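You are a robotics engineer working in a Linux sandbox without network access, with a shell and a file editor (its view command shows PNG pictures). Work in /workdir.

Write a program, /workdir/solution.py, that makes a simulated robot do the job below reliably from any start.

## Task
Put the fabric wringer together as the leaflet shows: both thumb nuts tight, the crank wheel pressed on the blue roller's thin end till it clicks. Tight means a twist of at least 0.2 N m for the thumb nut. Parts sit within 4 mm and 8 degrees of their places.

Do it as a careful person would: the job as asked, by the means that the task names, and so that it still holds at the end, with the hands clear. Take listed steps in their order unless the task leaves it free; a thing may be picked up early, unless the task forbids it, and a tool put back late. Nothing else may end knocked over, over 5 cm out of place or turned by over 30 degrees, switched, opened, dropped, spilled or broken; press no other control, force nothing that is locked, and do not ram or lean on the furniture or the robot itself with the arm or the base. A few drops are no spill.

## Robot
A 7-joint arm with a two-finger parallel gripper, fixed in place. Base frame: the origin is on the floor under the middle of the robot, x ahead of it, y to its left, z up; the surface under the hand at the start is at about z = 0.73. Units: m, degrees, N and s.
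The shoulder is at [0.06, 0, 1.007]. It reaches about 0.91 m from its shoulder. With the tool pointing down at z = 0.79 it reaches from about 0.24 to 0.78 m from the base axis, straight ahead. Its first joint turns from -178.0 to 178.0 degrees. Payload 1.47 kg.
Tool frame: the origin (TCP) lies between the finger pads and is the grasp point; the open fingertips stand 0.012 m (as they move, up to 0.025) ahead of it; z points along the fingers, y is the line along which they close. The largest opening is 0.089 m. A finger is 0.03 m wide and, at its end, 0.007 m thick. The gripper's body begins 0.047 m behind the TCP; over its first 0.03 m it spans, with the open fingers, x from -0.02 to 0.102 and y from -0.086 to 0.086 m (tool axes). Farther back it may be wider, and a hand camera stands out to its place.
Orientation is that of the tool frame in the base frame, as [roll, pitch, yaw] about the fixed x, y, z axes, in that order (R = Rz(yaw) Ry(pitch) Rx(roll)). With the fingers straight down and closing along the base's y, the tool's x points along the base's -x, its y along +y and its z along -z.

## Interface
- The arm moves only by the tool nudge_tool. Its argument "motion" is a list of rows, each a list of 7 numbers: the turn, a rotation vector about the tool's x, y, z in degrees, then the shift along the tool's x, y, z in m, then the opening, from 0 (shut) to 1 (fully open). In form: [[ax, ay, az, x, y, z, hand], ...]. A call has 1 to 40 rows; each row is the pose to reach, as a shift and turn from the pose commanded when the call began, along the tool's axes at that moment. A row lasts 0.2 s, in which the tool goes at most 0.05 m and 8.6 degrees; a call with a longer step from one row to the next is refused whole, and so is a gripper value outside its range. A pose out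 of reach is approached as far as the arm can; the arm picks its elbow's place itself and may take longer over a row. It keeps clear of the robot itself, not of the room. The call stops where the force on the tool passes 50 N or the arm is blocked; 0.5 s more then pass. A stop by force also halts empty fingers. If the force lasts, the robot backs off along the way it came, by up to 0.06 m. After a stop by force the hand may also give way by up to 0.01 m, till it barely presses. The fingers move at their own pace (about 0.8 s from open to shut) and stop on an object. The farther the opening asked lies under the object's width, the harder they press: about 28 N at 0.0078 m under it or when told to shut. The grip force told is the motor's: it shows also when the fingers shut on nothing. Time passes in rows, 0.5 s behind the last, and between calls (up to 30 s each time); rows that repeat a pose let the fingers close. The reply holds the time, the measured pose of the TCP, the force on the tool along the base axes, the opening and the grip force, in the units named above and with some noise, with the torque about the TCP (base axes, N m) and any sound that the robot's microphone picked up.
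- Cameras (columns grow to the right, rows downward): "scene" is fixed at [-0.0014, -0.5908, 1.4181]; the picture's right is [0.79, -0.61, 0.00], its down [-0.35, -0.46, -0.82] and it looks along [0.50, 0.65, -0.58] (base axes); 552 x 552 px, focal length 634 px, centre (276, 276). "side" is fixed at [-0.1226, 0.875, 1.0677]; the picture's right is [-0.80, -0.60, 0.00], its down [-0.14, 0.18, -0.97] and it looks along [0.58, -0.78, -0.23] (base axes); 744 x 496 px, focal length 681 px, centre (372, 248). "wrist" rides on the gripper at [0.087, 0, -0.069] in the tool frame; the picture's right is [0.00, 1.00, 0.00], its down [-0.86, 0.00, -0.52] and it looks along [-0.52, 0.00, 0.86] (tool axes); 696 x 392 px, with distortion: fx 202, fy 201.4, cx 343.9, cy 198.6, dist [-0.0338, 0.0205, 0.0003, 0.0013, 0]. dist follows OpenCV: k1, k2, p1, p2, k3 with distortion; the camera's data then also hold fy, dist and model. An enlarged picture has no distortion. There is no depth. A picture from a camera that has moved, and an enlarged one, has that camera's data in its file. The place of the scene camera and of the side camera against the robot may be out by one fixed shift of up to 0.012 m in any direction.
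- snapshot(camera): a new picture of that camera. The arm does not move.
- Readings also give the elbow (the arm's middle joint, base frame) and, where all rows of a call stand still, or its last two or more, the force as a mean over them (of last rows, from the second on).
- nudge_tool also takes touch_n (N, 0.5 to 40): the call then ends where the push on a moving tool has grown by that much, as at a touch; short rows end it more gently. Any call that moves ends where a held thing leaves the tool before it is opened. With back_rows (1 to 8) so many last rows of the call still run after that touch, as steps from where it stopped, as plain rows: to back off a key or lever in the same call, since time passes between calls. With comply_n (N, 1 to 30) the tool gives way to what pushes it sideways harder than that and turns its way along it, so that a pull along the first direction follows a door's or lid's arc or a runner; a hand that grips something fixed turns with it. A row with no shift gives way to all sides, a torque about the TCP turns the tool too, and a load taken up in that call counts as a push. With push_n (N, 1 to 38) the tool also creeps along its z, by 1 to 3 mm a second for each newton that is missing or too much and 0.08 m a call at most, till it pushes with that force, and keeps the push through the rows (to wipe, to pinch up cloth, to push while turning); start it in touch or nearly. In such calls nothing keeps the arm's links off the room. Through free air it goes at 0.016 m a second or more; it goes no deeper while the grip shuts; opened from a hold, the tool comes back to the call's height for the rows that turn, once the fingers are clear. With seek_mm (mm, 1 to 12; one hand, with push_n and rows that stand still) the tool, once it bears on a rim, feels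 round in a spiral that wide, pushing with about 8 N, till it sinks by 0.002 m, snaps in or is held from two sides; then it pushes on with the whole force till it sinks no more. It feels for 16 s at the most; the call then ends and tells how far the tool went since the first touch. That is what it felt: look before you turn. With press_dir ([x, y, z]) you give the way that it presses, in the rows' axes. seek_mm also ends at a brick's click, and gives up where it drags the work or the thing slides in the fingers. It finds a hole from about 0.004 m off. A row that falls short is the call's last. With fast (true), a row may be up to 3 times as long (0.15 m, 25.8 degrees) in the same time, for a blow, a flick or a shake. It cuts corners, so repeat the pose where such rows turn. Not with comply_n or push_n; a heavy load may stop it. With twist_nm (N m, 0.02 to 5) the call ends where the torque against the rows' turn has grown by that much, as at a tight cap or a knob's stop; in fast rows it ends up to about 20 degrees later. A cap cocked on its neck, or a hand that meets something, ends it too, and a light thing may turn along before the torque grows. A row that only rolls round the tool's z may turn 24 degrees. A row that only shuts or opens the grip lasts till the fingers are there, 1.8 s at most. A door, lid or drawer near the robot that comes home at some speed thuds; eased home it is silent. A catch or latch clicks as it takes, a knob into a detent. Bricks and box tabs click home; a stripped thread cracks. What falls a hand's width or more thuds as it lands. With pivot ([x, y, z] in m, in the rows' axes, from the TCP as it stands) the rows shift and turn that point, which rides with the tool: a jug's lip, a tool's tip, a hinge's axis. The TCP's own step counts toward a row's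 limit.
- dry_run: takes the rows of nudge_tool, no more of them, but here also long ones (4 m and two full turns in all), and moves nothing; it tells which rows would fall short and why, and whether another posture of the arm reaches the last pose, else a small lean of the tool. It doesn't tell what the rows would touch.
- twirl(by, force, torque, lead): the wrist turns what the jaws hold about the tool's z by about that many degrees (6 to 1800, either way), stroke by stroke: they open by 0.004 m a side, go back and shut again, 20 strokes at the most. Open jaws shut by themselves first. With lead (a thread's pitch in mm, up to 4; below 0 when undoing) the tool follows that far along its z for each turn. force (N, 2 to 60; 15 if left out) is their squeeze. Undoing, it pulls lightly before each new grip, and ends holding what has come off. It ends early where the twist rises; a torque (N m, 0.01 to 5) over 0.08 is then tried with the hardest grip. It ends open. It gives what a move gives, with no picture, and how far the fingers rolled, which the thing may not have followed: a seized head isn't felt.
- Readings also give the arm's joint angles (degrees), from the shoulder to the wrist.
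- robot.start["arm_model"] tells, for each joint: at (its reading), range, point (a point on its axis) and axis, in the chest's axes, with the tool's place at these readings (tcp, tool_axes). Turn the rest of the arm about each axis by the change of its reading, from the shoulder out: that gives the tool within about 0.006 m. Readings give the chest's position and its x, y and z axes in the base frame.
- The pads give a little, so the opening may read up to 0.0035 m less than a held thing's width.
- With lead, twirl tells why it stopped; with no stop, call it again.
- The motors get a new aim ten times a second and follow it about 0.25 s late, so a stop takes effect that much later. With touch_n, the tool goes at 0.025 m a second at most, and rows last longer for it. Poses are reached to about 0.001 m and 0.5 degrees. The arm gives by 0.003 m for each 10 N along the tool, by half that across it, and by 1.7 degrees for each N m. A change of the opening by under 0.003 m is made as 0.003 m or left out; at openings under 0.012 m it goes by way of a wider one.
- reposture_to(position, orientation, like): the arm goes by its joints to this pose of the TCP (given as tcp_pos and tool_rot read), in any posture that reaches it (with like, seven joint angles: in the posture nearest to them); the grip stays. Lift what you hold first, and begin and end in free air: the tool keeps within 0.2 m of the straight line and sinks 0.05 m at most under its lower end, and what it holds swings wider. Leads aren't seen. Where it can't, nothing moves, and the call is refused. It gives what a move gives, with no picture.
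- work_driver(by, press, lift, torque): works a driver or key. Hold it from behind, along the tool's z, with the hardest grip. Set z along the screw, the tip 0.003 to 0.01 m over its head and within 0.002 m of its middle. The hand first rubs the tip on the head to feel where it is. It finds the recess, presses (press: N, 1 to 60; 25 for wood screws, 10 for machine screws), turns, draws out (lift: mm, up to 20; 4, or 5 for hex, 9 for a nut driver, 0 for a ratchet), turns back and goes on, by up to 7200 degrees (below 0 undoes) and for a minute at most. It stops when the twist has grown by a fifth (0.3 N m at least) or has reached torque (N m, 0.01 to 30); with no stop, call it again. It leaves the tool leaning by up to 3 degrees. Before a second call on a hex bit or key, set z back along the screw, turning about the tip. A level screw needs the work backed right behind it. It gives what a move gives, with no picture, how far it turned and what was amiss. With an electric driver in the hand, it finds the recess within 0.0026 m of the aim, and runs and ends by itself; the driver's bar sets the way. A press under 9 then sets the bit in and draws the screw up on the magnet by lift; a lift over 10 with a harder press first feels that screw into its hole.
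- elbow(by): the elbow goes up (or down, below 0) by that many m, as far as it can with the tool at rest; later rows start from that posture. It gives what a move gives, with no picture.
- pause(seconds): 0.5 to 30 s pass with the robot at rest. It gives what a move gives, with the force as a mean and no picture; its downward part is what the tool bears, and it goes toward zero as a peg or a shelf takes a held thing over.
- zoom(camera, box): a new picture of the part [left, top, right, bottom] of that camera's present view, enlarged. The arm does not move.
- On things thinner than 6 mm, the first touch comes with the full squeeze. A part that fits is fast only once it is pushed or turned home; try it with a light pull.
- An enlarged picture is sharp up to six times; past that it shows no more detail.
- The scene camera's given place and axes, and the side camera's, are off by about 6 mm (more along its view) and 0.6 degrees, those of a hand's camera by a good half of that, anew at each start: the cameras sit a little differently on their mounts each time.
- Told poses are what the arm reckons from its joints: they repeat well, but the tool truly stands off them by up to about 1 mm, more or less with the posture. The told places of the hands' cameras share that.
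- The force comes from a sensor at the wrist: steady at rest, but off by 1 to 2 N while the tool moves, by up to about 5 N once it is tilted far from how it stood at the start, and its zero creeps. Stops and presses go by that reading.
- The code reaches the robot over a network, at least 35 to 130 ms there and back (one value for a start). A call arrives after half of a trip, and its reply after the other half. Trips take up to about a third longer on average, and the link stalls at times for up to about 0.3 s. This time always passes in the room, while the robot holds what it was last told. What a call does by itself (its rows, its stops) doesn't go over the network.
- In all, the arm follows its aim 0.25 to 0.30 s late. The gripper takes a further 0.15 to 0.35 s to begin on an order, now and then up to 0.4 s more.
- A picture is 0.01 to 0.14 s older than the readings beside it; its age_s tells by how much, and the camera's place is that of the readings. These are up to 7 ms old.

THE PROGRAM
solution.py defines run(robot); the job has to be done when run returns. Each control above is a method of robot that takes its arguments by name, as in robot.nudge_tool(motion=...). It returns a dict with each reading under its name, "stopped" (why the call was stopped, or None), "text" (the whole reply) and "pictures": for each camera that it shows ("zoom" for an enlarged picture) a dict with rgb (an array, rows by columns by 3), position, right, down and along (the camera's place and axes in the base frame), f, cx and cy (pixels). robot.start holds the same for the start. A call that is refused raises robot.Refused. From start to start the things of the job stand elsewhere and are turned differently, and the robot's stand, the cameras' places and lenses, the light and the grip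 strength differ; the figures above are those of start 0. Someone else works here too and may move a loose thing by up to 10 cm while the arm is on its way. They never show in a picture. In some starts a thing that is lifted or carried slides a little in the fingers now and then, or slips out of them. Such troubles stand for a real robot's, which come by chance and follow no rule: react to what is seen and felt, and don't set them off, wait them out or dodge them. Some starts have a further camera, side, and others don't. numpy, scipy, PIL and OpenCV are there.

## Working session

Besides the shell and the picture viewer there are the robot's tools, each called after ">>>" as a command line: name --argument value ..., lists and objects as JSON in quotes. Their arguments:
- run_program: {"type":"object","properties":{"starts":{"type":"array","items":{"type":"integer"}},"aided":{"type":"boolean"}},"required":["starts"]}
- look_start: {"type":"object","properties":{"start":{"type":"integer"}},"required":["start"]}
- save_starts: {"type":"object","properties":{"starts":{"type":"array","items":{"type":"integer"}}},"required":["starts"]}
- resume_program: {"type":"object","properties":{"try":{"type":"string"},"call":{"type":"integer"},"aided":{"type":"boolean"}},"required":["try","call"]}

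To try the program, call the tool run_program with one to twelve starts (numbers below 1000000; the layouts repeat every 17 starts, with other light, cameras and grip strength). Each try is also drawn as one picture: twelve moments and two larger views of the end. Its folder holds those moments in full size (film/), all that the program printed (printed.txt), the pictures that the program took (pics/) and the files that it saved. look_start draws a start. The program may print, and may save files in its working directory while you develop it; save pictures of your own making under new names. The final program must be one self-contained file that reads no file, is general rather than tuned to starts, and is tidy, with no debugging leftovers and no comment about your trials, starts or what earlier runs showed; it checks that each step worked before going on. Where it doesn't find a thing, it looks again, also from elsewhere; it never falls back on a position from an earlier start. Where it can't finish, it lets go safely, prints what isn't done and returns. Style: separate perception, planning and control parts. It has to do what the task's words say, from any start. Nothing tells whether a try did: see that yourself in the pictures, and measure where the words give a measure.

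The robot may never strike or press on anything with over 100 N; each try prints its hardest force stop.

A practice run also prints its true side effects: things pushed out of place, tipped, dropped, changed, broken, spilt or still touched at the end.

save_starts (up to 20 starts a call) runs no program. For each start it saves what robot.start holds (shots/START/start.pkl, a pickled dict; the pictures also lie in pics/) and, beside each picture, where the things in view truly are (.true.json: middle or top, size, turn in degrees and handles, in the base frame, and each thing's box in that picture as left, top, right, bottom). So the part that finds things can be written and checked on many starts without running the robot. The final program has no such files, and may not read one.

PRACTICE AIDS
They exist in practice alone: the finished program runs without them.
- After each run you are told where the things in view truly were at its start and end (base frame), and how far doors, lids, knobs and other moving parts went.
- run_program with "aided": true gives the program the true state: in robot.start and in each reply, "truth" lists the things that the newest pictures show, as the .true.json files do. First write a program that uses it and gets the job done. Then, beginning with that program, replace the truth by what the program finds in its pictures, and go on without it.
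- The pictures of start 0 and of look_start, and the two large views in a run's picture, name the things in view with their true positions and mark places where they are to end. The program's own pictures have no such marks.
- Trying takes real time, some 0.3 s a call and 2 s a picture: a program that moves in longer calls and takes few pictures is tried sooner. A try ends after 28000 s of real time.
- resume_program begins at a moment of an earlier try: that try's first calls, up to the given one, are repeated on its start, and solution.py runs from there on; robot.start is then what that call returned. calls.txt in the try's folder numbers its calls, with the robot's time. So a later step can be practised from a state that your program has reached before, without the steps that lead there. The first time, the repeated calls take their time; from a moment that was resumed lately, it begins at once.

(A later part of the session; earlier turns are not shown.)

View /workdir/dev/m2.png

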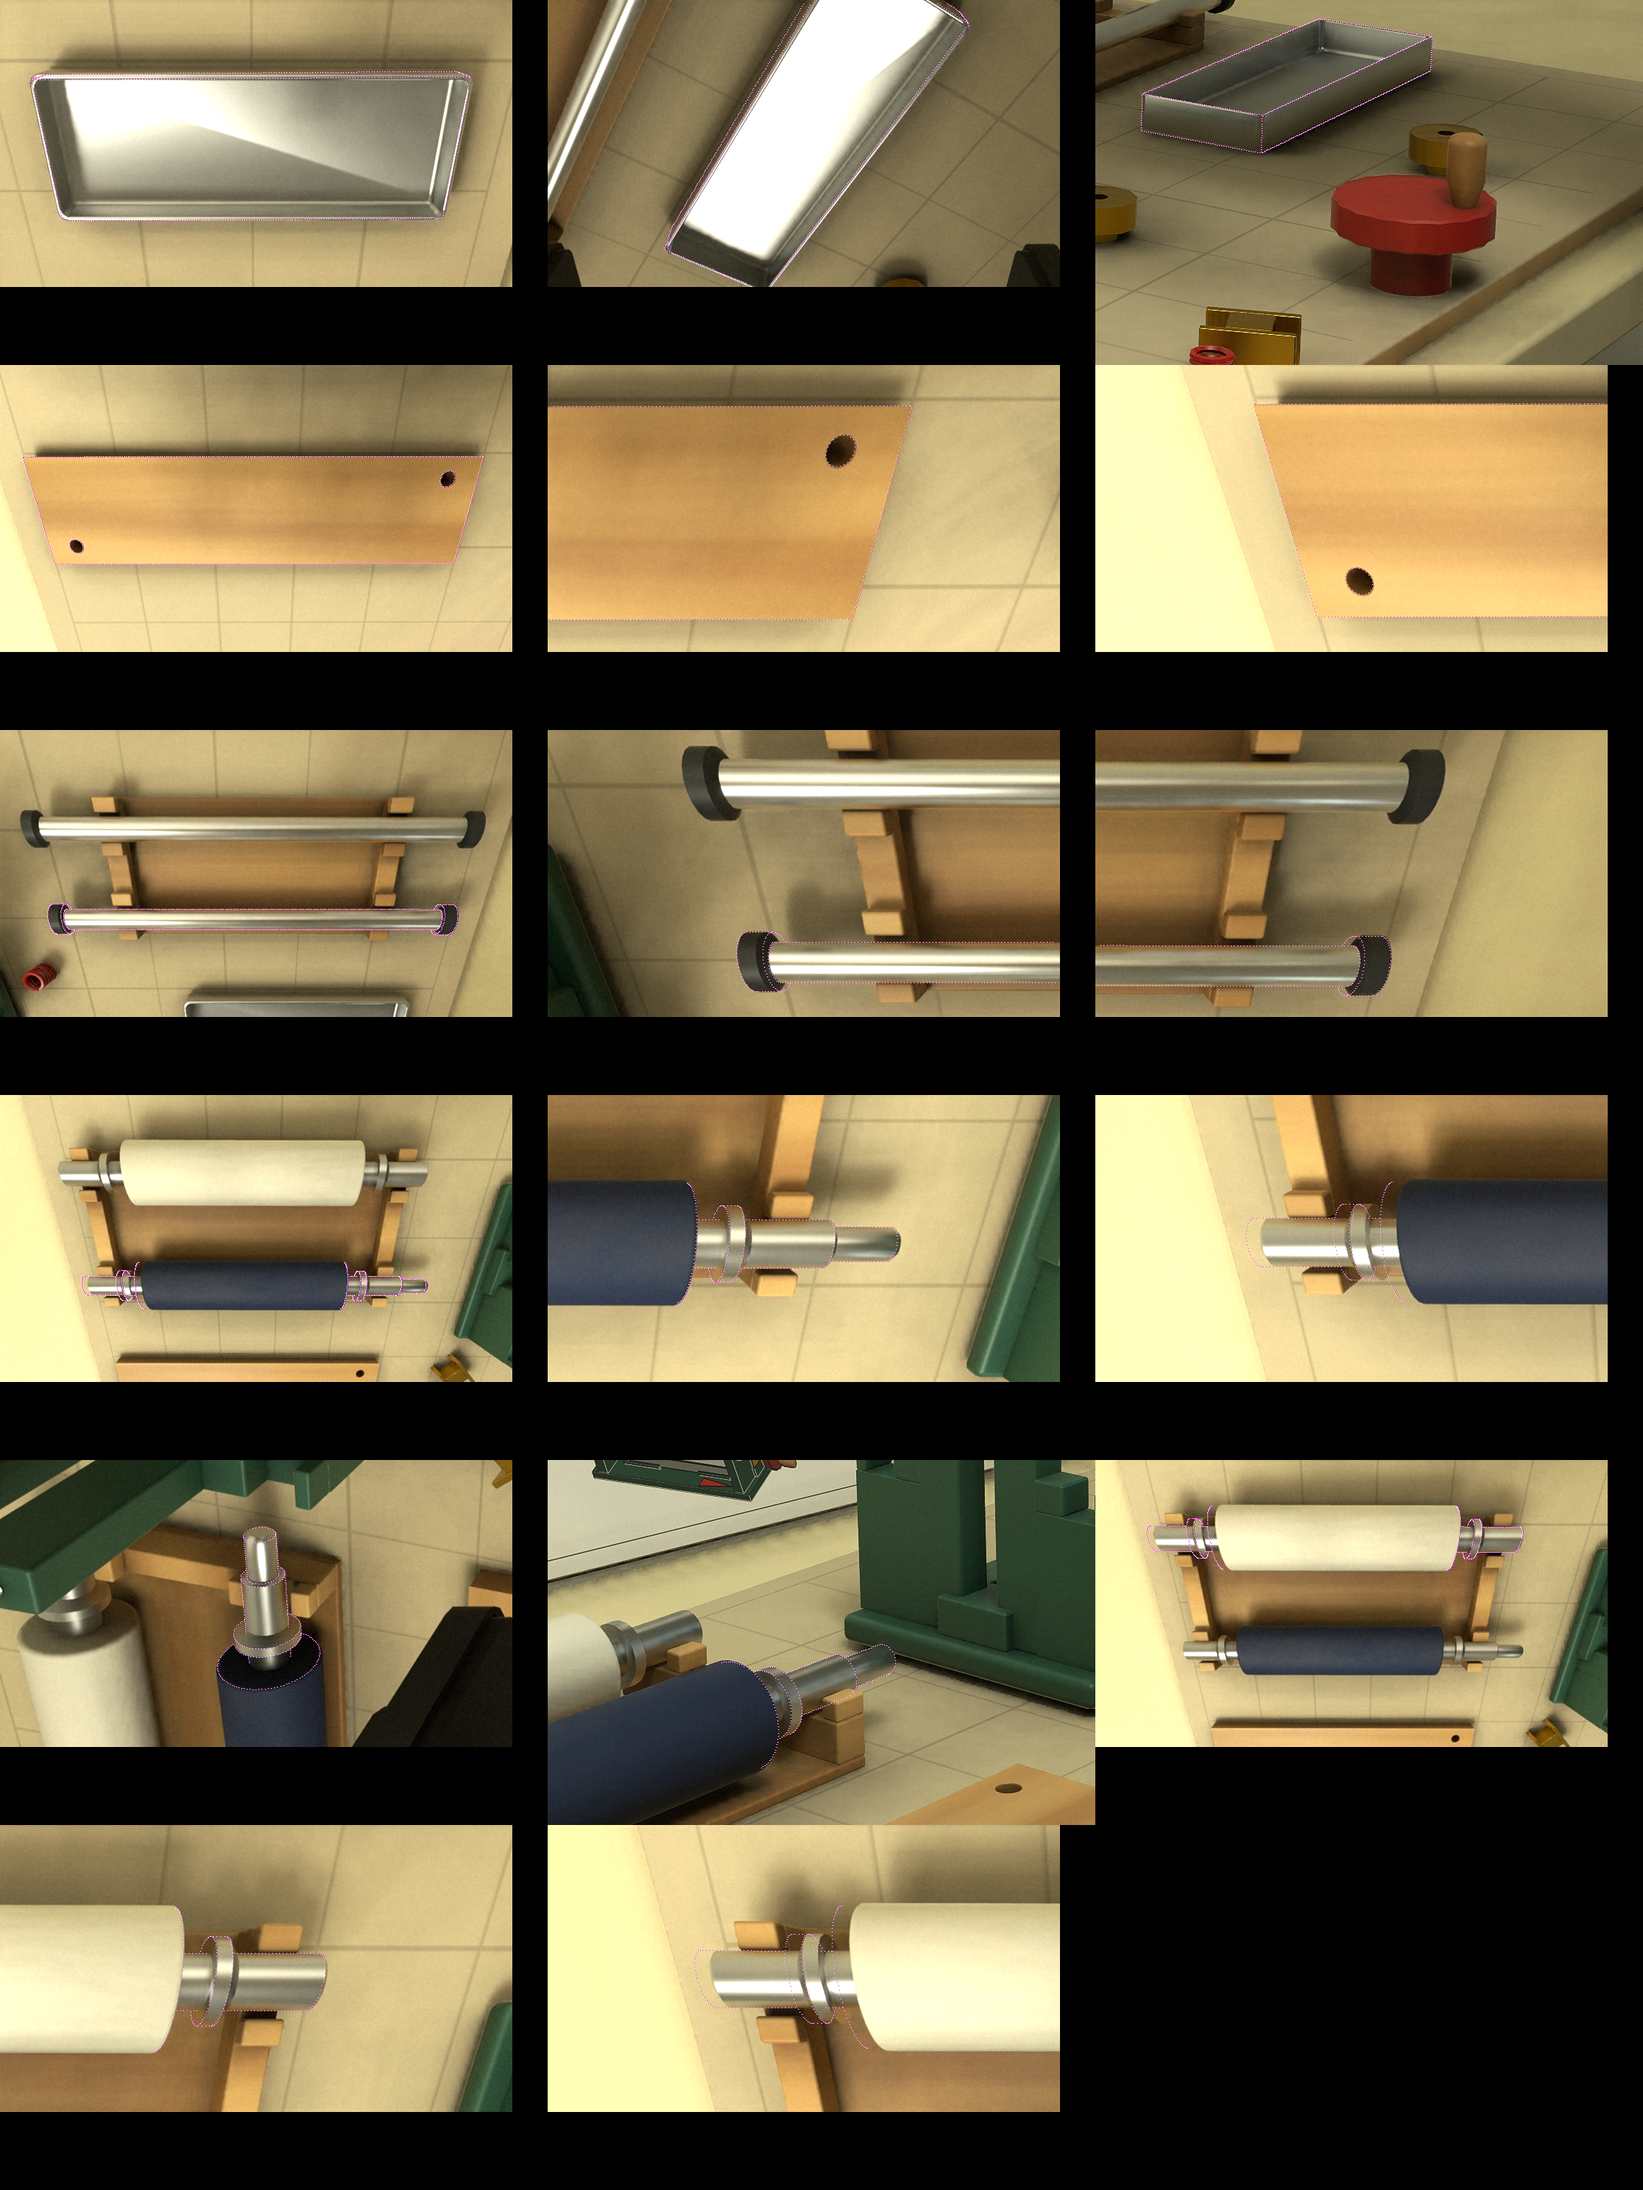

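```bash
cd /workdir; ls -la . src dev runs shots | head -120; cat src/00_head.py src/10_geom.py
```

```text
.:
total 40
drwxr-xr-x  8 agent agent 4096 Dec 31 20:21 .
drwxr-xr-x 22 root  root  4096 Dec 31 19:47 ..
drwxr-xr-x  4 agent agent 4096 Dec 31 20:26 dev
drwxr-xr-x  2 agent agent 4096 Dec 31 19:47 pics
drwxr-xr-x  7 agent agent 4096 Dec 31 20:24 runs
drwxr-xr-x 19 agent agent 4096 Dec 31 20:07 shots
-rw-r--r--  1 agent agent 5536 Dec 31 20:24 solution.py
drwxr-xr-x  2 agent agent 4096 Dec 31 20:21 src
drwxr-xr-x  3 agent agent 4096 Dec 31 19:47 start0

dev:
total 36764
drwxr-xr-x 4 agent agent    4096 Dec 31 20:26 .
drwxr-xr-x 8 agent agent    4096 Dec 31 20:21 ..
drwxr-xr-x 2 agent agent    4096 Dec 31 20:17 d2
drwxr-xr-x 2 agent agent    4096 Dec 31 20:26 d3
-rw-r--r-- 1 agent agent     254 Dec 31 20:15 dump.py
-rw-r--r-- 1 agent agent     826 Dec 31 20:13 e1.py
-rw-r--r-- 1 agent agent    2886 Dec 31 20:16 e2.py
-rw-r--r-- 1 agent agent    2732 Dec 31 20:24 e3.py
-rw-r--r-- 1 agent agent    1087 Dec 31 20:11 lay.py
-rw-r--r-- 1 agent agent     982 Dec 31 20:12 lay2.py
-rw-r--r-- 1 agent agent 6689690 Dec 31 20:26 m.png
-rw-r--r-- 1 agent agent 7089982 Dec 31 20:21 m0.png
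-rw-r--r-- 1 agent agent 6689690 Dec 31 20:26 m2.png
-rw-r--r-- 1 agent agent 3341366 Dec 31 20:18 m3.png
-rw-r--r-- 1 agent agent 3221427 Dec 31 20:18 m4.png
-rw-r--r-- 1 agent agent    2022 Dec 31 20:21 m_frame.py
-rw-r--r-- 1 agent agent    2137 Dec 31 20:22 m_frame2.py
-rw-r--r-- 1 agent agent    2605 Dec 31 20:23 m_frame3.py
-rw-r--r-- 1 agent agent    3658 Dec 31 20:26 m_parts.py
-rw-r--r-- 1 agent agent    5059 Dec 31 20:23 meas.py
-rw-r--r-- 1 agent agent     442 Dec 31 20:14 mont.py
-rw-r--r-- 1 agent agent 4122267 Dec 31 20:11 scenes.png
-rw-r--r-- 1 agent agent 6393126 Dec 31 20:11 wrists.png
-rw-r--r-- 1 agent agent    1284 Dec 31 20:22 x_frame.pkl
-rw-r--r-- 1 agent agent    1284 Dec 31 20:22 x_frame2.pkl
-rw-r--r-- 1 agent agent    1902 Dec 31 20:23 x_frame3.pkl
-rw-r--r-- 1 agent agent    2804 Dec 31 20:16 xlib.py

runs:
total 28
drwxr-xr-x 7 agent agent 4096 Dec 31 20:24 .
drwxr-xr-x 8 agent agent 4096 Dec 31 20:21 ..
drwxr-xr-x 4 agent agent 4096 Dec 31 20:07 002_start0
drwxr-xr-x 4 agent agent 4096 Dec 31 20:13 003_start0
drwxr-xr-x 4 agent agent 4096 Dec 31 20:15 004_start0
drwxr-xr-x 4 agent agent 4096 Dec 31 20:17 005_start0
drwxr-xr-x 4 agent agent 4096 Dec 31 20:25 006_start0

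shots:
total 76
drwxr-xr-x 19 agent agent 4096 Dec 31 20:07 .
drwxr-xr-x  8 agent agent 4096 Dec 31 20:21 ..
drwxr-xr-x  3 agent agent 4096 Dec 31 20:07 0
drwxr-xr-x  3 agent agent 4096 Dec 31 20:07 1
drwxr-xr-x  3 agent agent 4096 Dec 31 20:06 10
drwxr-xr-x  3 agent agent 4096 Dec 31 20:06 11
drwxr-xr-x  3 agent agent 4096 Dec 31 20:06 12
drwxr-xr-x  3 agent agent 4096 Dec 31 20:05 13
drwxr-xr-x  3 agent agent 4096 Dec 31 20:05 14
drwxr-xr-x  3 agent agent 4096 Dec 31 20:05 15
drwxr-xr-x  3 agent agent 4096 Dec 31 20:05 16
drwxr-xr-x  3 agent agent 4096 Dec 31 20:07 2
drwxr-xr-x  3 agent agent 4096 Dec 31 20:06 3
drwxr-xr-x  3 agent agent 4096 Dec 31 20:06 4
drwxr-xr-x  3 agent agent 4096 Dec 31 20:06 5
drwxr-xr-x  3 agent agent 4096 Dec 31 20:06 6
drwxr-xr-x  3 agent agent 4096 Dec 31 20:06 7
drwxr-xr-x  3 agent agent 4096 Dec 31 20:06 8
drwxr-xr-x  3 agent agent 4096 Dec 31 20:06 9

src:
total 24
drwxr-xr-x 2 agent agent 4096 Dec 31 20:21 .
drwxr-xr-x 8 agent agent 4096 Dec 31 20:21 ..
-rw-r--r-- 1 agent agent  497 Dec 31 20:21 00_head.py
-rw-r--r-- 1 agent agent 8488 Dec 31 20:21 10_geom.py
"""Assembles the fabric wringer in the order of its leaflet.

Sections: geometry (poses, solids, the parts' drawings), perception (cameras, finding and
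fitting parts), planning (arm model, clearance, choice of grips), control (moves and guarded
moves) and the job itself.  Lengths are in metres unless a table says millimetres.
"""
import itertools
import math

import cv2
import numpy as np
from scipy import ndimage
from scipy.spatial.transform import Rotation

MM = 0.001
X, Y, Z = np.eye(3)


# ======================================================================================
# Geometry
# ======================================================================================

def turn(axis, degrees):
    """Rotation matrix about an axis."""
    x, y, z = unit(axis)
    cross = np.array([[0, -z, y], [z, 0, -x], [-y, x, 0]])
    angle = math.radians(degrees)
    return np.eye(3) + math.sin(angle) * cross + (1 - math.cos(angle)) * cross @ cross


def unit(v):
    v = np.asarray(v, float)
    return v / max(np.linalg.norm(v), 1e-12)


def pose(position=(0, 0, 0), rotation=None):
    """4 x 4 pose from a position and a rotation matrix."""
    result = np.eye(4)
    result[:3, 3] = position
    if rotation is not None:
        result[:3, :3] = rotation
    return result


def spin(axis, degrees):
    """Pose that only turns."""
    return pose(rotation=turn(axis, degrees))


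def inverse(p):
    return pose(-p[:3, :3].T @ p[:3, 3], p[:3, :3].T)


def apply(p, points):
    return np.asarray(points, float) @ p[:3, :3].T + p[:3, 3]


def shifted(p, offset):
    """The pose moved by an offset along the base axes."""
    return pose(p[:3, 3] + offset, p[:3, :3])


def twist(values):
    """Small pose from a shift (m) and a rotation vector (radians)."""
    angle = np.linalg.norm(values[3:])
    return pose(values[:3], turn(values[3:], math.degrees(angle)) if angle > 0 else None)


def rotation_vector(rotation):
    return Rotation.from_matrix(rotation).as_rotvec(degrees=True)


def angle_between(a, b):
    return math.degrees(math.acos(np.clip(unit(a) @ unit(b), -1, 1)))


def heading(v):
    return math.degrees(math.atan2(v[1], v[0]))


def wrap(degrees):
    return (degrees + 180) % 360 - 180


def gap_between(a, b):
    """Distance (m) and angle (degrees) between two poses."""
    return (np.linalg.norm(a[:3, 3] - b[:3, 3]),
            np.linalg.norm(rotation_vector(a[:3, :3].T @ b[:3, :3])))


def aligning(a, b):
    """The least rotation that takes direction a to direction b."""
    axis = np.cross(a, b)
    if np.linalg.norm(axis) < 1e-9:
        axis = np.cross(a, X if abs(unit(a)[0]) < 0.9 else Y)
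    return turn(axis, angle_between(a, b))


class Solid:
    """A body made of boxes and of cylinders along its z, with flat marks drawn on it.

    All in millimetres: a box is (x0, x1, y0, y1, z0, z1), a cylinder (x, y, radius, z0, z1),
    a line two points, a ring (x, y, radius, z).  Plain boxes and cylinders take up room but
    have no edges worth looking for.
    """

    def __init__(self, boxes=(), cylinders=(), lines=(), rings=(), plain_boxes=(),
                 plain_cylinders=()):
        corners = np.array([*boxes, *plain_boxes], float).reshape(-1, 3, 2) * MM
        self.low, self.high = corners.min(axis=2), corners.max(axis=2)
        self.cylinders = np.array([*cylinders, *plain_cylinders], float).reshape(-1, 5) * MM
        self.cylinders[:, 3:].sort(axis=1)
        self.edged_boxes, self.edged_cylinders = len(boxes), len(cylinders)
        self.lines = np.array(lines, float).reshape(-1, 2, 3) * MM
        self.rings = np.array(rings, float).reshape(-1, 4) * MM
        c = self.cylinders
        lows = np.vstack([self.low, np.c_[c[:, :2] - c[:, 2:3], c[:, 3]]])
        highs = np.vstack([self.high, np.c_[c[:, :2] + c[:, 2:3], c[:, 4]]])
        self.bounds = np.array([lows.min(axis=0), highs.max(axis=0)])
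        self.middle = self.bounds.mean(axis=0)
        self.radius = np.linalg.norm(self.bounds[1] - self.middle)

    def corners(self):
        return np.array(list(itertools.product(*self.bounds.T)))

    def cast(self, eye, rays):
        """Depth along each ray to the first face that it hits, and a code for that face."""
        depth = np.full(len(rays), np.inf)
        face = np.full(len(rays), -1)
        rays = np.where(np.abs(rays) < 1e-12, 1e-12, rays)
        for low, high in zip(self.low, self.high):
            a, b = (low - eye) / rays, (high - eye) / rays
            near = np.minimum(a, b)
            enter = near.max(axis=1)
            hit = (enter < np.maximum(a, b).min(axis=1)) & (enter > 0) & (enter < depth)
            depth[hit], face[hit] = enter[hit], near[hit].argmax(axis=1)
        flat = (rays[:, :2] ** 2).sum(axis=1)
        for x, y, radius, z0, z1 in self.cylinders:
            offset = eye[:2] - (x, y)
            half = rays[:, :2] @ offset / flat
            square = half ** 2 - (offset @ offset - radius ** 2) / flat
            root = np.sqrt(np.maximum(square, 0))
            a, b = (z0 - eye[2]) / rays[:, 2], (z1 - eye[2]) / rays[:, 2]
            side, cap = -half - root, np.minimum(a, b)
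            enter = np.maximum(side, cap)
            hit = ((square > 0) & (enter < np.minimum(root - half, np.maximum(a, b)))
                   & (enter > 0) & (enter < depth))
            depth[hit], face[hit] = enter[hit], np.where(side > cap, 3, 2)[hit]
        return depth, face

    def distance(self, points):
        """Signed distance of each point from the body."""
        best = np.full(len(points), np.inf)
        for low, high in zip(self.low, self.high):
            out = np.maximum(low - points, points - high)
            best = np.minimum(best, np.linalg.norm(np.maximum(out, 0), axis=1)
                              + np.minimum(out.max(axis=1), 0))
        for x, y, radius, z0, z1 in self.cylinders:
            a = np.hypot(points[:, 0] - x, points[:, 1] - y) - radius
            b = np.maximum(z0 - points[:, 2], points[:, 2] - z1)
            best = np.minimum(best, np.hypot(np.maximum(a, 0), np.maximum(b, 0))
                              + np.minimum(np.maximum(a, b), 0))
        return best

    def edges(self, eye, step):
        """Points and tangents of all edges and contours, and which of them are flat marks."""
        segments, circles = [], []
        for low, high in zip(self.low[:self.edged_boxes], self.high):
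            for axis, picks in itertools.product(range(3), itertools.product((0, 1), repeat=2)):
                start = np.where(np.insert(picks, axis, 0), high, low)
                segments.append((start, np.where(np.arange(3) == axis, high, start), False))
        for x, y, radius, z0, z1 in self.cylinders[:self.edged_cylinders]:
            circles += [(x, y, radius, z0, False), (x, y, radius, z1, False)]
            away = math.hypot(eye[0] - x, eye[1] - y)
            for sign in (-1, 1) if away > radius else ():
                a = math.atan2(eye[1] - y, eye[0] - x) + sign * math.acos(radius / away)
                at = (x + radius * math.cos(a), y + radius * math.sin(a))
                segments.append((np.array([*at, z0]), np.array([*at, z1]), False))
        segments += [(a, b, True) for a, b in self.lines]
        circles += [(*ring, True) for ring in self.rings]
        points, tangents, marks = [], [], []
        for a, b, mark in segments:
            count = max(1, round(np.linalg.norm(b - a) / step))
            points.append(a + np.outer((np.arange(count) + 0.5) / count, b - a))
            tangents.append(np.tile(unit(b - a), (count, 1)))
            marks.append(np.full(count, mark))
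        for x, y, radius, z, mark in circles:
            count = max(12, round(2 * math.pi * radius / step))
            a = np.arange(count) * 2 * math.pi / count
            points.append(np.c_[x + radius * np.cos(a), y + radius * np.sin(a), np.full(count, z)])
            tangents.append(np.c_[-np.sin(a), np.cos(a), np.zeros(count)])
            marks.append(np.full(count, mark))
        return np.vstack(points), np.vstack(tangents), np.concatenate(marks)

    def skin(self, step):
        """Points spread over the surface."""
        def steps(a, b):
            return np.linspace(a, b, max(2, math.ceil((b - a) / step) + 1))

        points = []
        for low, high in zip(self.low, self.high):
            grid = np.stack(np.meshgrid(*map(steps, low, high)), axis=-1).reshape(-1, 3)
            points.append(grid[(np.isclose(grid, low) | np.isclose(grid, high)).any(axis=1)])
        for x, y, radius, z0, z1 in self.cylinders:
            loops = [(radius, z) for z in steps(z0, z1)]
            loops += [(r, z) for r in steps(0, radius)[:-1] for z in (z0, z1)]
            for r, z in loops:
                a = steps(0, 2 * math.pi * r)[1:] / max(r, 1e-9)
                points.append(np.c_[x + r * np.cos(a), y + r * np.sin(a), np.full(len(a), z)])
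        points = np.vstack(points)
        return points[self.distance(points) > -0.2 * MM]
```

```bash
cd /workdir; cat dev/xlib.py; echo ------; cat dev/meas.py; echo -----; cat dev/e3.py; echo ----; cat shots/0/pics/*scene*.true.json | head -150
```

```text
import numpy as np, time, pickle
from scipy.spatial.transform import Rotation as Rot
def Rz(d): return Rot.from_euler('z',d,degrees=True).as_matrix()
def Ry(d): return Rot.from_euler('y',d,degrees=True).as_matrix()
def Rx(d): return Rot.from_euler('x',d,degrees=True).as_matrix()
def down(yaw,pitch=0,roll=0):
    return Rz(yaw)@Rx(180)@Ry(pitch)@Rx(roll)
def clampbox(b,W,H):
    b=list(b); w=min(b[2]-b[0],W); h=min(b[3]-b[1],H)
    l=min(max(b[0],0),W-w); t=min(max(b[1],0),H-h)
    return [float(l),float(t),float(l+w),float(t+h)]
class X:
    def __init__(s,robot):
        s.r=robot; s.up(robot.start); s.hand=min(1,s.last['grip_width']/0.0888); s.log=[]
    def up(s,r):
        s.last=r; s.p=np.array(r['tcp_pos'],float); s.R=Rot.from_euler('xyz',r['tool_rot'],degrees=True).as_matrix(); return r
    def go(s,p=None,R=None,w=None,step=0.04,ang=8,hold=0,**k):
        p=s.p if p is None else np.array(p,float); R=s.R if R is None else R
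        if w is not None: s.hand=float(np.clip(w/0.0888,0,1))
        d=s.R.T@(p-s.p); a=Rot.from_matrix(s.R.T@R).as_rotvec(degrees=True)
        n=max(1,int(np.ceil(max(np.linalg.norm(d)/step,np.linalg.norm(a)/ang))))
        rows=[[*(a*i/n),*(d*i/n),s.hand] for i in range(1,n+1)]
        rows+=[rows[-1]]*hold
        t=time.time()
        r=s.up(s.r.nudge_tool(motion=[[float(v) for v in r] for r in rows],**k))
        print('go',np.round(p,4),'->',r['tcp_pos'],r['tool_rot'],'F',r['ft_force'],'T',r['wrist_torque'],'w',r['grip_width'],r['gripper_force'],'q',r['joint angles'],'stop',r['stopped'],'t',r['time_s'],list(r.get('pictures',{})),r.get('sound',''))
        return r
    def rep(s,p,R,like=None):
        k={} if like is None else dict(like=[float(v) for v in like])
        r=s.up(s.r.reposture_to(position=[float(v) for v in p],orientation=[float(v) for v in Rot.from_matrix(R).as_euler('xyz',degrees=True)],**k))
        print('rep',r['tcp_pos'],r['tool_rot'],r['joint angles'],r['stopped'],r['time_s']); return r
    def camR(s):
        return np.array([[0,1,0],[-.8564,0,-.5165],[-.5165,0,.8564]]).T
    def zoom(s,P,half,name=''):
        c=s.camR().T@(s.R.T@(np.array(P)-s.p)-[0.087,0,-0.069])
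        u=343.9+202*c[0]/c[2]; v=198.6+201.4*c[1]/c[2]; h=202*half/c[2]
        h=max(h,33); b=[u-h*696/392,v-h,u+h*696/392,v+h]
        r=s.r.zoom(camera='wrist',box=clampbox(b,696,392)); z=r['pictures']['zoom']
        print('zoom',name,np.round(b),z['rgb'].shape,{k:v for k,v in z.items() if k!='rgb'})
        s.log.append((name,s.p.copy(),s.R.copy(),z)); return r
    def look(s,P,yaw,elev,dist):
        # camera looks at P from dist; pitch so the optical axis has the given elevation below the horizon
        R=down(yaw,-(58.9-elev))
        al=R@np.array([-.5165,0,.8564]); p=np.array(P)-al*dist-R@[0.087,0,-0.069]
        return p,R
------
"""dev: fit dimensions + poses on stored pictures"""
import pickle,sys
exec(open('/workdir/src/00_head.py').read()+open('/workdir/src/10_geom.py').read())
class V:
    def __init__(s,z,tool=None,kind='wrist'):
        s.rgb=z['rgb']; s.f=z['f']; s.c=np.array([z['cx'],z['cy']]); s.kind=kind; s.tool=tool
        R=np.array([z['right'],z['down'],z['along']]).T; u,_,vt=np.linalg.svd(R)
        s.told=pose(z['position'],u@vt)
        s.img=cv2.GaussianBlur(np.log(s.rgb.astype(np.float32)+25),(0,0),0.8)
    def proj(s,P): return s.c+s.f*P[:,:2]/P[:,2:]
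def samples(solid,C,v,step,occ=()):
    eye=inverse(C)[:3,3]
    P,T,M=solid.edges(eye,step)
    ray=P-eye; d=np.linalg.norm(ray,axis=1); side=np.cross(ray,T); side/=np.linalg.norm(side,axis=1)[:,None]+1e-12
    r1=(ray+side*2e-5)/d[:,None]; r2=(ray-side*2e-5)/d[:,None]
    d1,f1=solid.cast(eye,r1); d2,f2=solid.cast(eye,r2)
    tol=0.0008
    ok=(np.minimum(d1,d2)>d-tol)&(M|(f1!=f2)|(np.abs(np.minimum(d1,9)-np.minimum(d2,9))>tol))
    Pc=apply(C,P); u=v.proj(Pc); H,W=v.rgb.shape[:2]
    ok&=(Pc[:,2]>0.01)&(u[:,0]>5)&(u[:,1]>5)&(u[:,0]<W-5)&(u[:,1]<H-5)
    t=v.proj(apply(C,P+T*1e-4))-u; tl=np.linalg.norm(t,axis=1); t/=tl[:,None]+1e-12
    ok&=tl>0.15*v.f*1e-4/np.abs(Pc[:,2])
    return P,u,np.c_[-t[:,1],t[:,0]],ok,np.isinf(d1)|np.isinf(d2)
def search(v,u,n,L):
    s=np.arange(-L-1,L+1.01,0.5); t=np.c_[n[:,1],-n[:,0]]
    pr=0
    for k in (-1.5,0,1.5):
        q=(u[:,None]+s[None,:,None]*n[:,None]+k*t[:,None]-0.5).astype(np.float32)
        pr=pr+cv2.remap(v.img,q[...,0],q[...,1],cv2.INTER_LINEAR,borderMode=cv2.BORDER_REPLICATE)/3
    g=np.linalg.norm(pr[:,2:]-pr[:,:-2],axis=2); s=s[1:-1]
    pk=(g[:,1:-1]>=g[:,2:])&(g[:,1:-1]>g[:,:-2])
    sc=np.where(pk,np.sqrt(g[:,1:-1])*np.exp(-(s[1:-1]/L)**2),0); i=sc.argmax(1)+1; r=np.arange(len(u))
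    a,b,c=g[r,i-1],g[r,i],g[r,i+1]
    return s[i]+0.25*(a-c)/np.minimum(a-2*b+c,-1e-9),np.where(sc.max(1)>0,b,0)
def fit(items,x0,sig,Ls=(20,12,8,5,3,3,2),step=0.0015,g0=0.08):
    """items: list of (view, fn(x)->(solid,C)); x dict; sig dict of prior sigmas"""
    keys=list(sig); x=dict(x0)
    for L in Ls:
        obs=[]
        for v,fn in items:
            so,C=fn(x); P,u,n,ok,sil=samples(so,C,v,step)
            if ok.sum()<3: continue
            s,g=search(v,u[ok],n[ok],L)
            J=np.zeros((ok.sum(),len(keys)))
            for j,k in enumerate(keys):
                y=dict(x); h=sig[k]*1e-4; y[k]+=h; so2,C2=fn(y)
                if so2 is so: P2=P
                else: P2=so2.edges(inverse(C)[:3,3],step)[0]
                if len(P2)!=len(P):
                    y[k]-=2*h; h=-h; so2,C2=fn(y); P2=so2.edges(inverse(C)[:3,3],step)[0]
                    if len(P2)!=len(P): continue
                J[:,j]=((v.proj(apply(C2,P2[ok]))-u[ok])*n[ok]).sum(1)/h*sig[k]
            obs.append((J,s,np.clip(g/g0,0,1)**2))
        J,s,w0=[np.concatenate(a) for a in zip(*obs)]
        pr=np.array([(x[k]-x0[k])/sig[k] for k in keys]); dx=np.zeros(len(keys))
        for it in range(8):
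            r=s-J@dx; w=w0/(1+(r/(L/4+0.2))**2)**2/(1+L/2)**2
            A=J.T@(J*w[:,None])+np.eye(len(keys)); dx=np.linalg.solve(A,J.T@(w*s)-pr)
        for k,d in zip(keys,dx): x[k]+=d*sig[k]
    sd=np.sqrt(np.diag(np.linalg.inv(A)))
    print('n',len(s),'medres',np.median(np.abs(r)).round(2),' '.join(f'{k}={x[k]:.2f}~{e*sig[k]:.2f}' for k,e in zip(keys,sd)))
    return x
def draw(items,x,out,cols=3,step=0.0015,sc=1):
    ims={}
    for v,fn in items:
        im=ims.setdefault(id(v),cv2.resize(np.clip(v.rgb[:,:,::-1]*1.3,0,255).astype(np.uint8),None,fx=sc,fy=sc))
        so,C=fn(x); P,u,n,ok,sil=samples(so,C,v,step)
        for p in u[ok]: im[int(p[1]*sc),int(p[0]*sc)]=(255,0,255); im[int(p[1]*sc),int(p[0]*sc)-1]=(255,255,255)
    ims=list(ims.values()); H=max(i.shape[0] for i in ims); W=max(i.shape[1] for i in ims)
    M=np.zeros(((len(ims)+cols-1)//cols*H,cols*W,3),np.uint8)
    for k,i in enumerate(ims): M[k//cols*H:k//cols*H+i.shape[0],k%cols*W:k%cols*W+i.shape[1]]=i
    cv2.imwrite(out,M)
def tw(x,p): return twist(np.array([x.get(p+k,0)*MM for k in 'xyz']+[math.radians(x.get(p+k,0)) for k in 'abc']))
def six(p,t,r): return {**{p+k:t for k in 'xyz'},**{p+k:r for k in 'abc'}}
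def cache(fn,keys):
    memo={}
    def g(x):
        k=tuple(x[k] for k in keys)
        if k not in memo: memo[k]=fn(x)
        return memo[k]
    return g
def load(path):
    return [V(z,pose(p,R),'fixed' if z['rgb'].shape[1]!=696 else 'wrist') for n,p,R,z in pickle.load(open(path,'rb'))]
def coarse(item,x,R=60,step=0.002):
    v,fn=item; so,C=fn(x); P,u,n,ok,sil=samples(so,C,v,step); u,n=u[ok],n[ok]
    im=cv2.GaussianBlur(v.img,(0,0),1.5); gx=cv2.Sobel(im,-1,1,0); gy=cv2.Sobel(im,-1,0,1); H,W=gx.shape[:2]
    best=(-1,)
    for dx in range(-R,R+1,2):
        for dy in range(-R,R+1,2):
            a=np.clip((u[:,0]+dx).astype(int),0,W-1); b=np.clip((u[:,1]+dy).astype(int),0,H-1)
            s=np.minimum(np.linalg.norm(gx[b,a]*n[:,:1]+gy[b,a]*n[:,1:],axis=1),0.6).mean()
            if s>best[0]: best=(s,dx,dy)
    return best[1:]
-----
def run(robot):
    x=X(robot)
    x.go([0.40,0.0,1.05])
    x.rep([0.40,0.0,1.05],down(90),like=[0,-10,0,110,0,80,-90])
    x.rep([0.45,0.1,1.05],down(0),like=[0,-10,0,110,0,80,0])
    def raw(rows,**k):
        p0,R0=x.p,x.R
        r=x.up(robot.nudge_tool(motion=[[float(v) for v in q]+[1.0] for q in rows],**k))
        print('raw',np.round(rows[-1][:3],2),np.round(np.array(rows[-1][3:])*1000,2),len(rows),k,'moved',(R0.T@(x.p-p0)*1000).round(1),Rot.from_matrix(R0.T@x.R).as_rotvec(degrees=True).round(2),r['tcp_pos'],r['tool_rot'],r['time_s'],r['ft_force'])
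    x.go([0.5,0.1,0.96])
    for i in range(3): raw([[0]*6])
    for i in range(4): raw([[0,0,0,0.0003,0,0]])
    for i in range(4): raw([[0,0,0,-0.0003,0,0]])
    for i in range(3): raw([[0,0,0,0,0.001,0]])
    for i in range(3): raw([[0,0,0,0,-0.001,0]]*3)
    for i in range(3): raw([[0.2,0,0,0,0,0]])
    for i in range(3): raw([[-0.2,0,0,0,0,0]])
    for i in range(4):
        raw([[0,0,0,0,0,0.02]]); raw([[0,0,0,0,0,-0.02]])
    for i in range(4):
        raw([[0,0,0,0,0,0.02]],touch_n=5); raw([[0,0,0,0,0,-0.02]],touch_n=5)
    for i in range(4):
        raw([[0,0,0,0,0,0.002*(k+1)] for k in range(10)]); raw([[0,0,0,0,0,-0.002*(k+1)] for k in range(10)])
    r=x.up(robot.pause(seconds=1)); print(r['text'])
    def view(P,yaw,h,back,half,name,side=0):
        R=down(yaw); cam=np.array(P)+R@[back,side,-h]; p=cam-R@[0.087,0,-0.069]
        if x.p[2]<0.95: x.go([*x.p[:2],0.96])
        x.go([*p[:2],max(p[2],0.96)],R); x.go(p,R,hold=1); x.zoom(P,half,name)
    view([0.343,-0.172,0.746],-20,0.15,0.03,0.025,'nut')
    view([0.343,-0.172,0.746],-90,0.13,0.13,0.025,'nut')
    view([0.295,-0.039,0.767],-90,0.15,0.13,0.045,'wheel')
    view([0.295,-0.039,0.767],0,0.17,0.03,0.04,'wheel')
    view([0.438,-0.228,0.747],0,0.2,0.05,0.055,'pan')
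    view([0.438,-0.228,0.747],-60,0.2,0.12,0.06,'pan')
    view([0.547,-0.198,0.757],0,0.22,0.03,0.08,'rods')
    x.zoom([0.547,-0.1,0.757],0.04,'rodsL');x.zoom([0.547,-0.3,0.757],0.04,'rodsR')
    view([0.389,0.407,0.745],0,0.22,0.03,0.08,'bar')
    x.zoom([0.389,0.31,0.745],0.04,'barR'); x.zoom([0.389,0.51,0.745],0.04,'barL')
    view([0.52,0.40,0.764],0,0.26,0.03,0.10,'rollers')
    x.zoom([0.489,0.3,0.764],0.04,'blueR');x.zoom([0.561,0.31,0.764],0.04,'whiteR'); x.zoom([0.489,0.50,0.764],0.04,'blueL');x.zoom([0.561,0.50,0.764],0.04,'whiteL')
    view([0.499,0.102,0.80],0,0.27,0.03,0.10,'frame')
    for w in (0.0888,0.05,0.02):
        x.go([0.45,-0.45,0.9] if w>0.08 else None,down(-45),w=w,hold=1) if w<0.08 else (x.go([0.45,-0.45,1.0],down(-45)),x.go([0.45,-0.45,0.9]))
        x.zoom(x.p+[0,0,-0.005],0.04,f'fing{x.last["grip_width"]}')
    pickle.dump(x.log,open('log.pkl','wb'))
    print('.'*2500)
----
{"time_s": 0.0, "things": [{"name": "wringer frame", "centre": [0.499, 0.102, 0.819], "size": [0.242, 0.116, 0.16], "yaw": -90.0, "tilt": 0, "foot_top_z": [0.739, 0.899], "box": [194, 210, 330, 362]}, {"name": "drip pan", "centre": [0.438, -0.228, 0.747], "size": [0.16, 0.056, 0.016], "yaw": -90.0, "tilt": 0, "foot_top_z": [0.739, 0.755], "box": [315, 399, 427, 499]}, {"name": "blue drive roller", "centre": [0.489, 0.397, 0.764], "size": [0.036, 0.036, 0.258], "yaw": 180.0, "tilt": 90, "foot_top_z": [0.743, 0.784], "box": [135, 203, 203, 261]}, {"name": "white roller", "centre": [0.561, 0.407, 0.764], "size": [0.036, 0.036, 0.238], "yaw": 180.0, "tilt": 90, "foot_top_z": [0.743, 0.784], "box": [164, 193, 225, 244]}, {"name": "top bar", "centre": [0.389, 0.407, 0.745], "size": [0.242, 0.056, 0.012], "yaw": -90.0, "tilt": 0, "foot_top_z": [0.739, 0.751], "box": [82, 221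, 165, 290]}, {"name": "brass bearing", "centre": [0.404, 0.214, 0.748], "size": [0.021, 0.03, 0.018], "yaw": -45.0, "tilt": 0, "foot_top_z": [0.739, 0.757], "box": [170, 288, 186, 306]}, {"name": "pressure block", "centre": [0.28, 0.197, 0.752], "size": [0.021, 0.03, 0.027], "yaw": 60.0, "tilt": 0, "foot_top_z": [0.739, 0.766], "box": [108, 320, 129, 339]}, {"name": "red spring", "centre": [0.292, 0.11, 0.749], "size": [0.014, 0.014, 0.02], "yaw": -168.0, "tilt": 0, "foot_top_z": [0.739, 0.759], "box": [145, 348, 155, 362]}, {"name": "guide rod", "centre": [0.523, -0.198, 0.757], "size": [0.018, 0.018, 0.242], "yaw": 0.0, "tilt": 90, "foot_top_z": [0.747, 0.767], "box": [336, 349, 469, 459]}, {"name": "brass bearing", "centre": [0.298, 0.074, 0.748], "size": [0.021, 0.03, 0.018], "yaw": -68.0, "tilt": 0, "foot_top_z": [0.739, 0.757], "box": [153, 354, 177, 379]}, {"name": "pressure block", "centre": [0.393, 0.116, 0.752], "size": [0.021, 0.03, 0.027], "yaw": -91.0, "tilt": 0, "foot_top_z": [0.739, 0.766], "box": [191, 317, 214, 339]}, {"name": "red spring", "centre": [0.482, -0.05, 0.749], "size": [0.014, 0.014, 0.02], "yaw": -165.0, "tilt": 0, "foot_top_z": [0.739, 0.759], "box": [304, 352, 313, 367]}, {"name": "guide rod", "centre": [0.571, -0.198, 0.757], "size": [0.018, 0.018, 0.242], "yaw": 0.0, "tilt": 90, "foot_top_z": [0.747, 0.767], "box": [358, 336, 491, 441]}, {"name": "thumb nut", "centre": [0.408, -0.019, 0.746], "size": [0.028, 0.028, 0.015], "yaw": -84.0, "tilt": 0, "foot_top_z": [0.739, 0.754], "box": [250, 360, 267, 377]}, {"name": "thumb nut", "centre": [0.343, -0.172, 0.746], "size": [0.028, 0.028, 0.015], "yaw": -90.0, "tilt": 0, "foot_top_z": [0.739, 0.754], "box": [277, 442, 298, 464]}, {"name": "crank wheel", "centre": [0.295, -0.039, 0.767], "size":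 [0.056, 0.056, 0.056], "yaw": -177.0, "tilt": 0, "foot_top_z": [0.739, 0.795], "box": [182, 386, 222, 422]}]}
```

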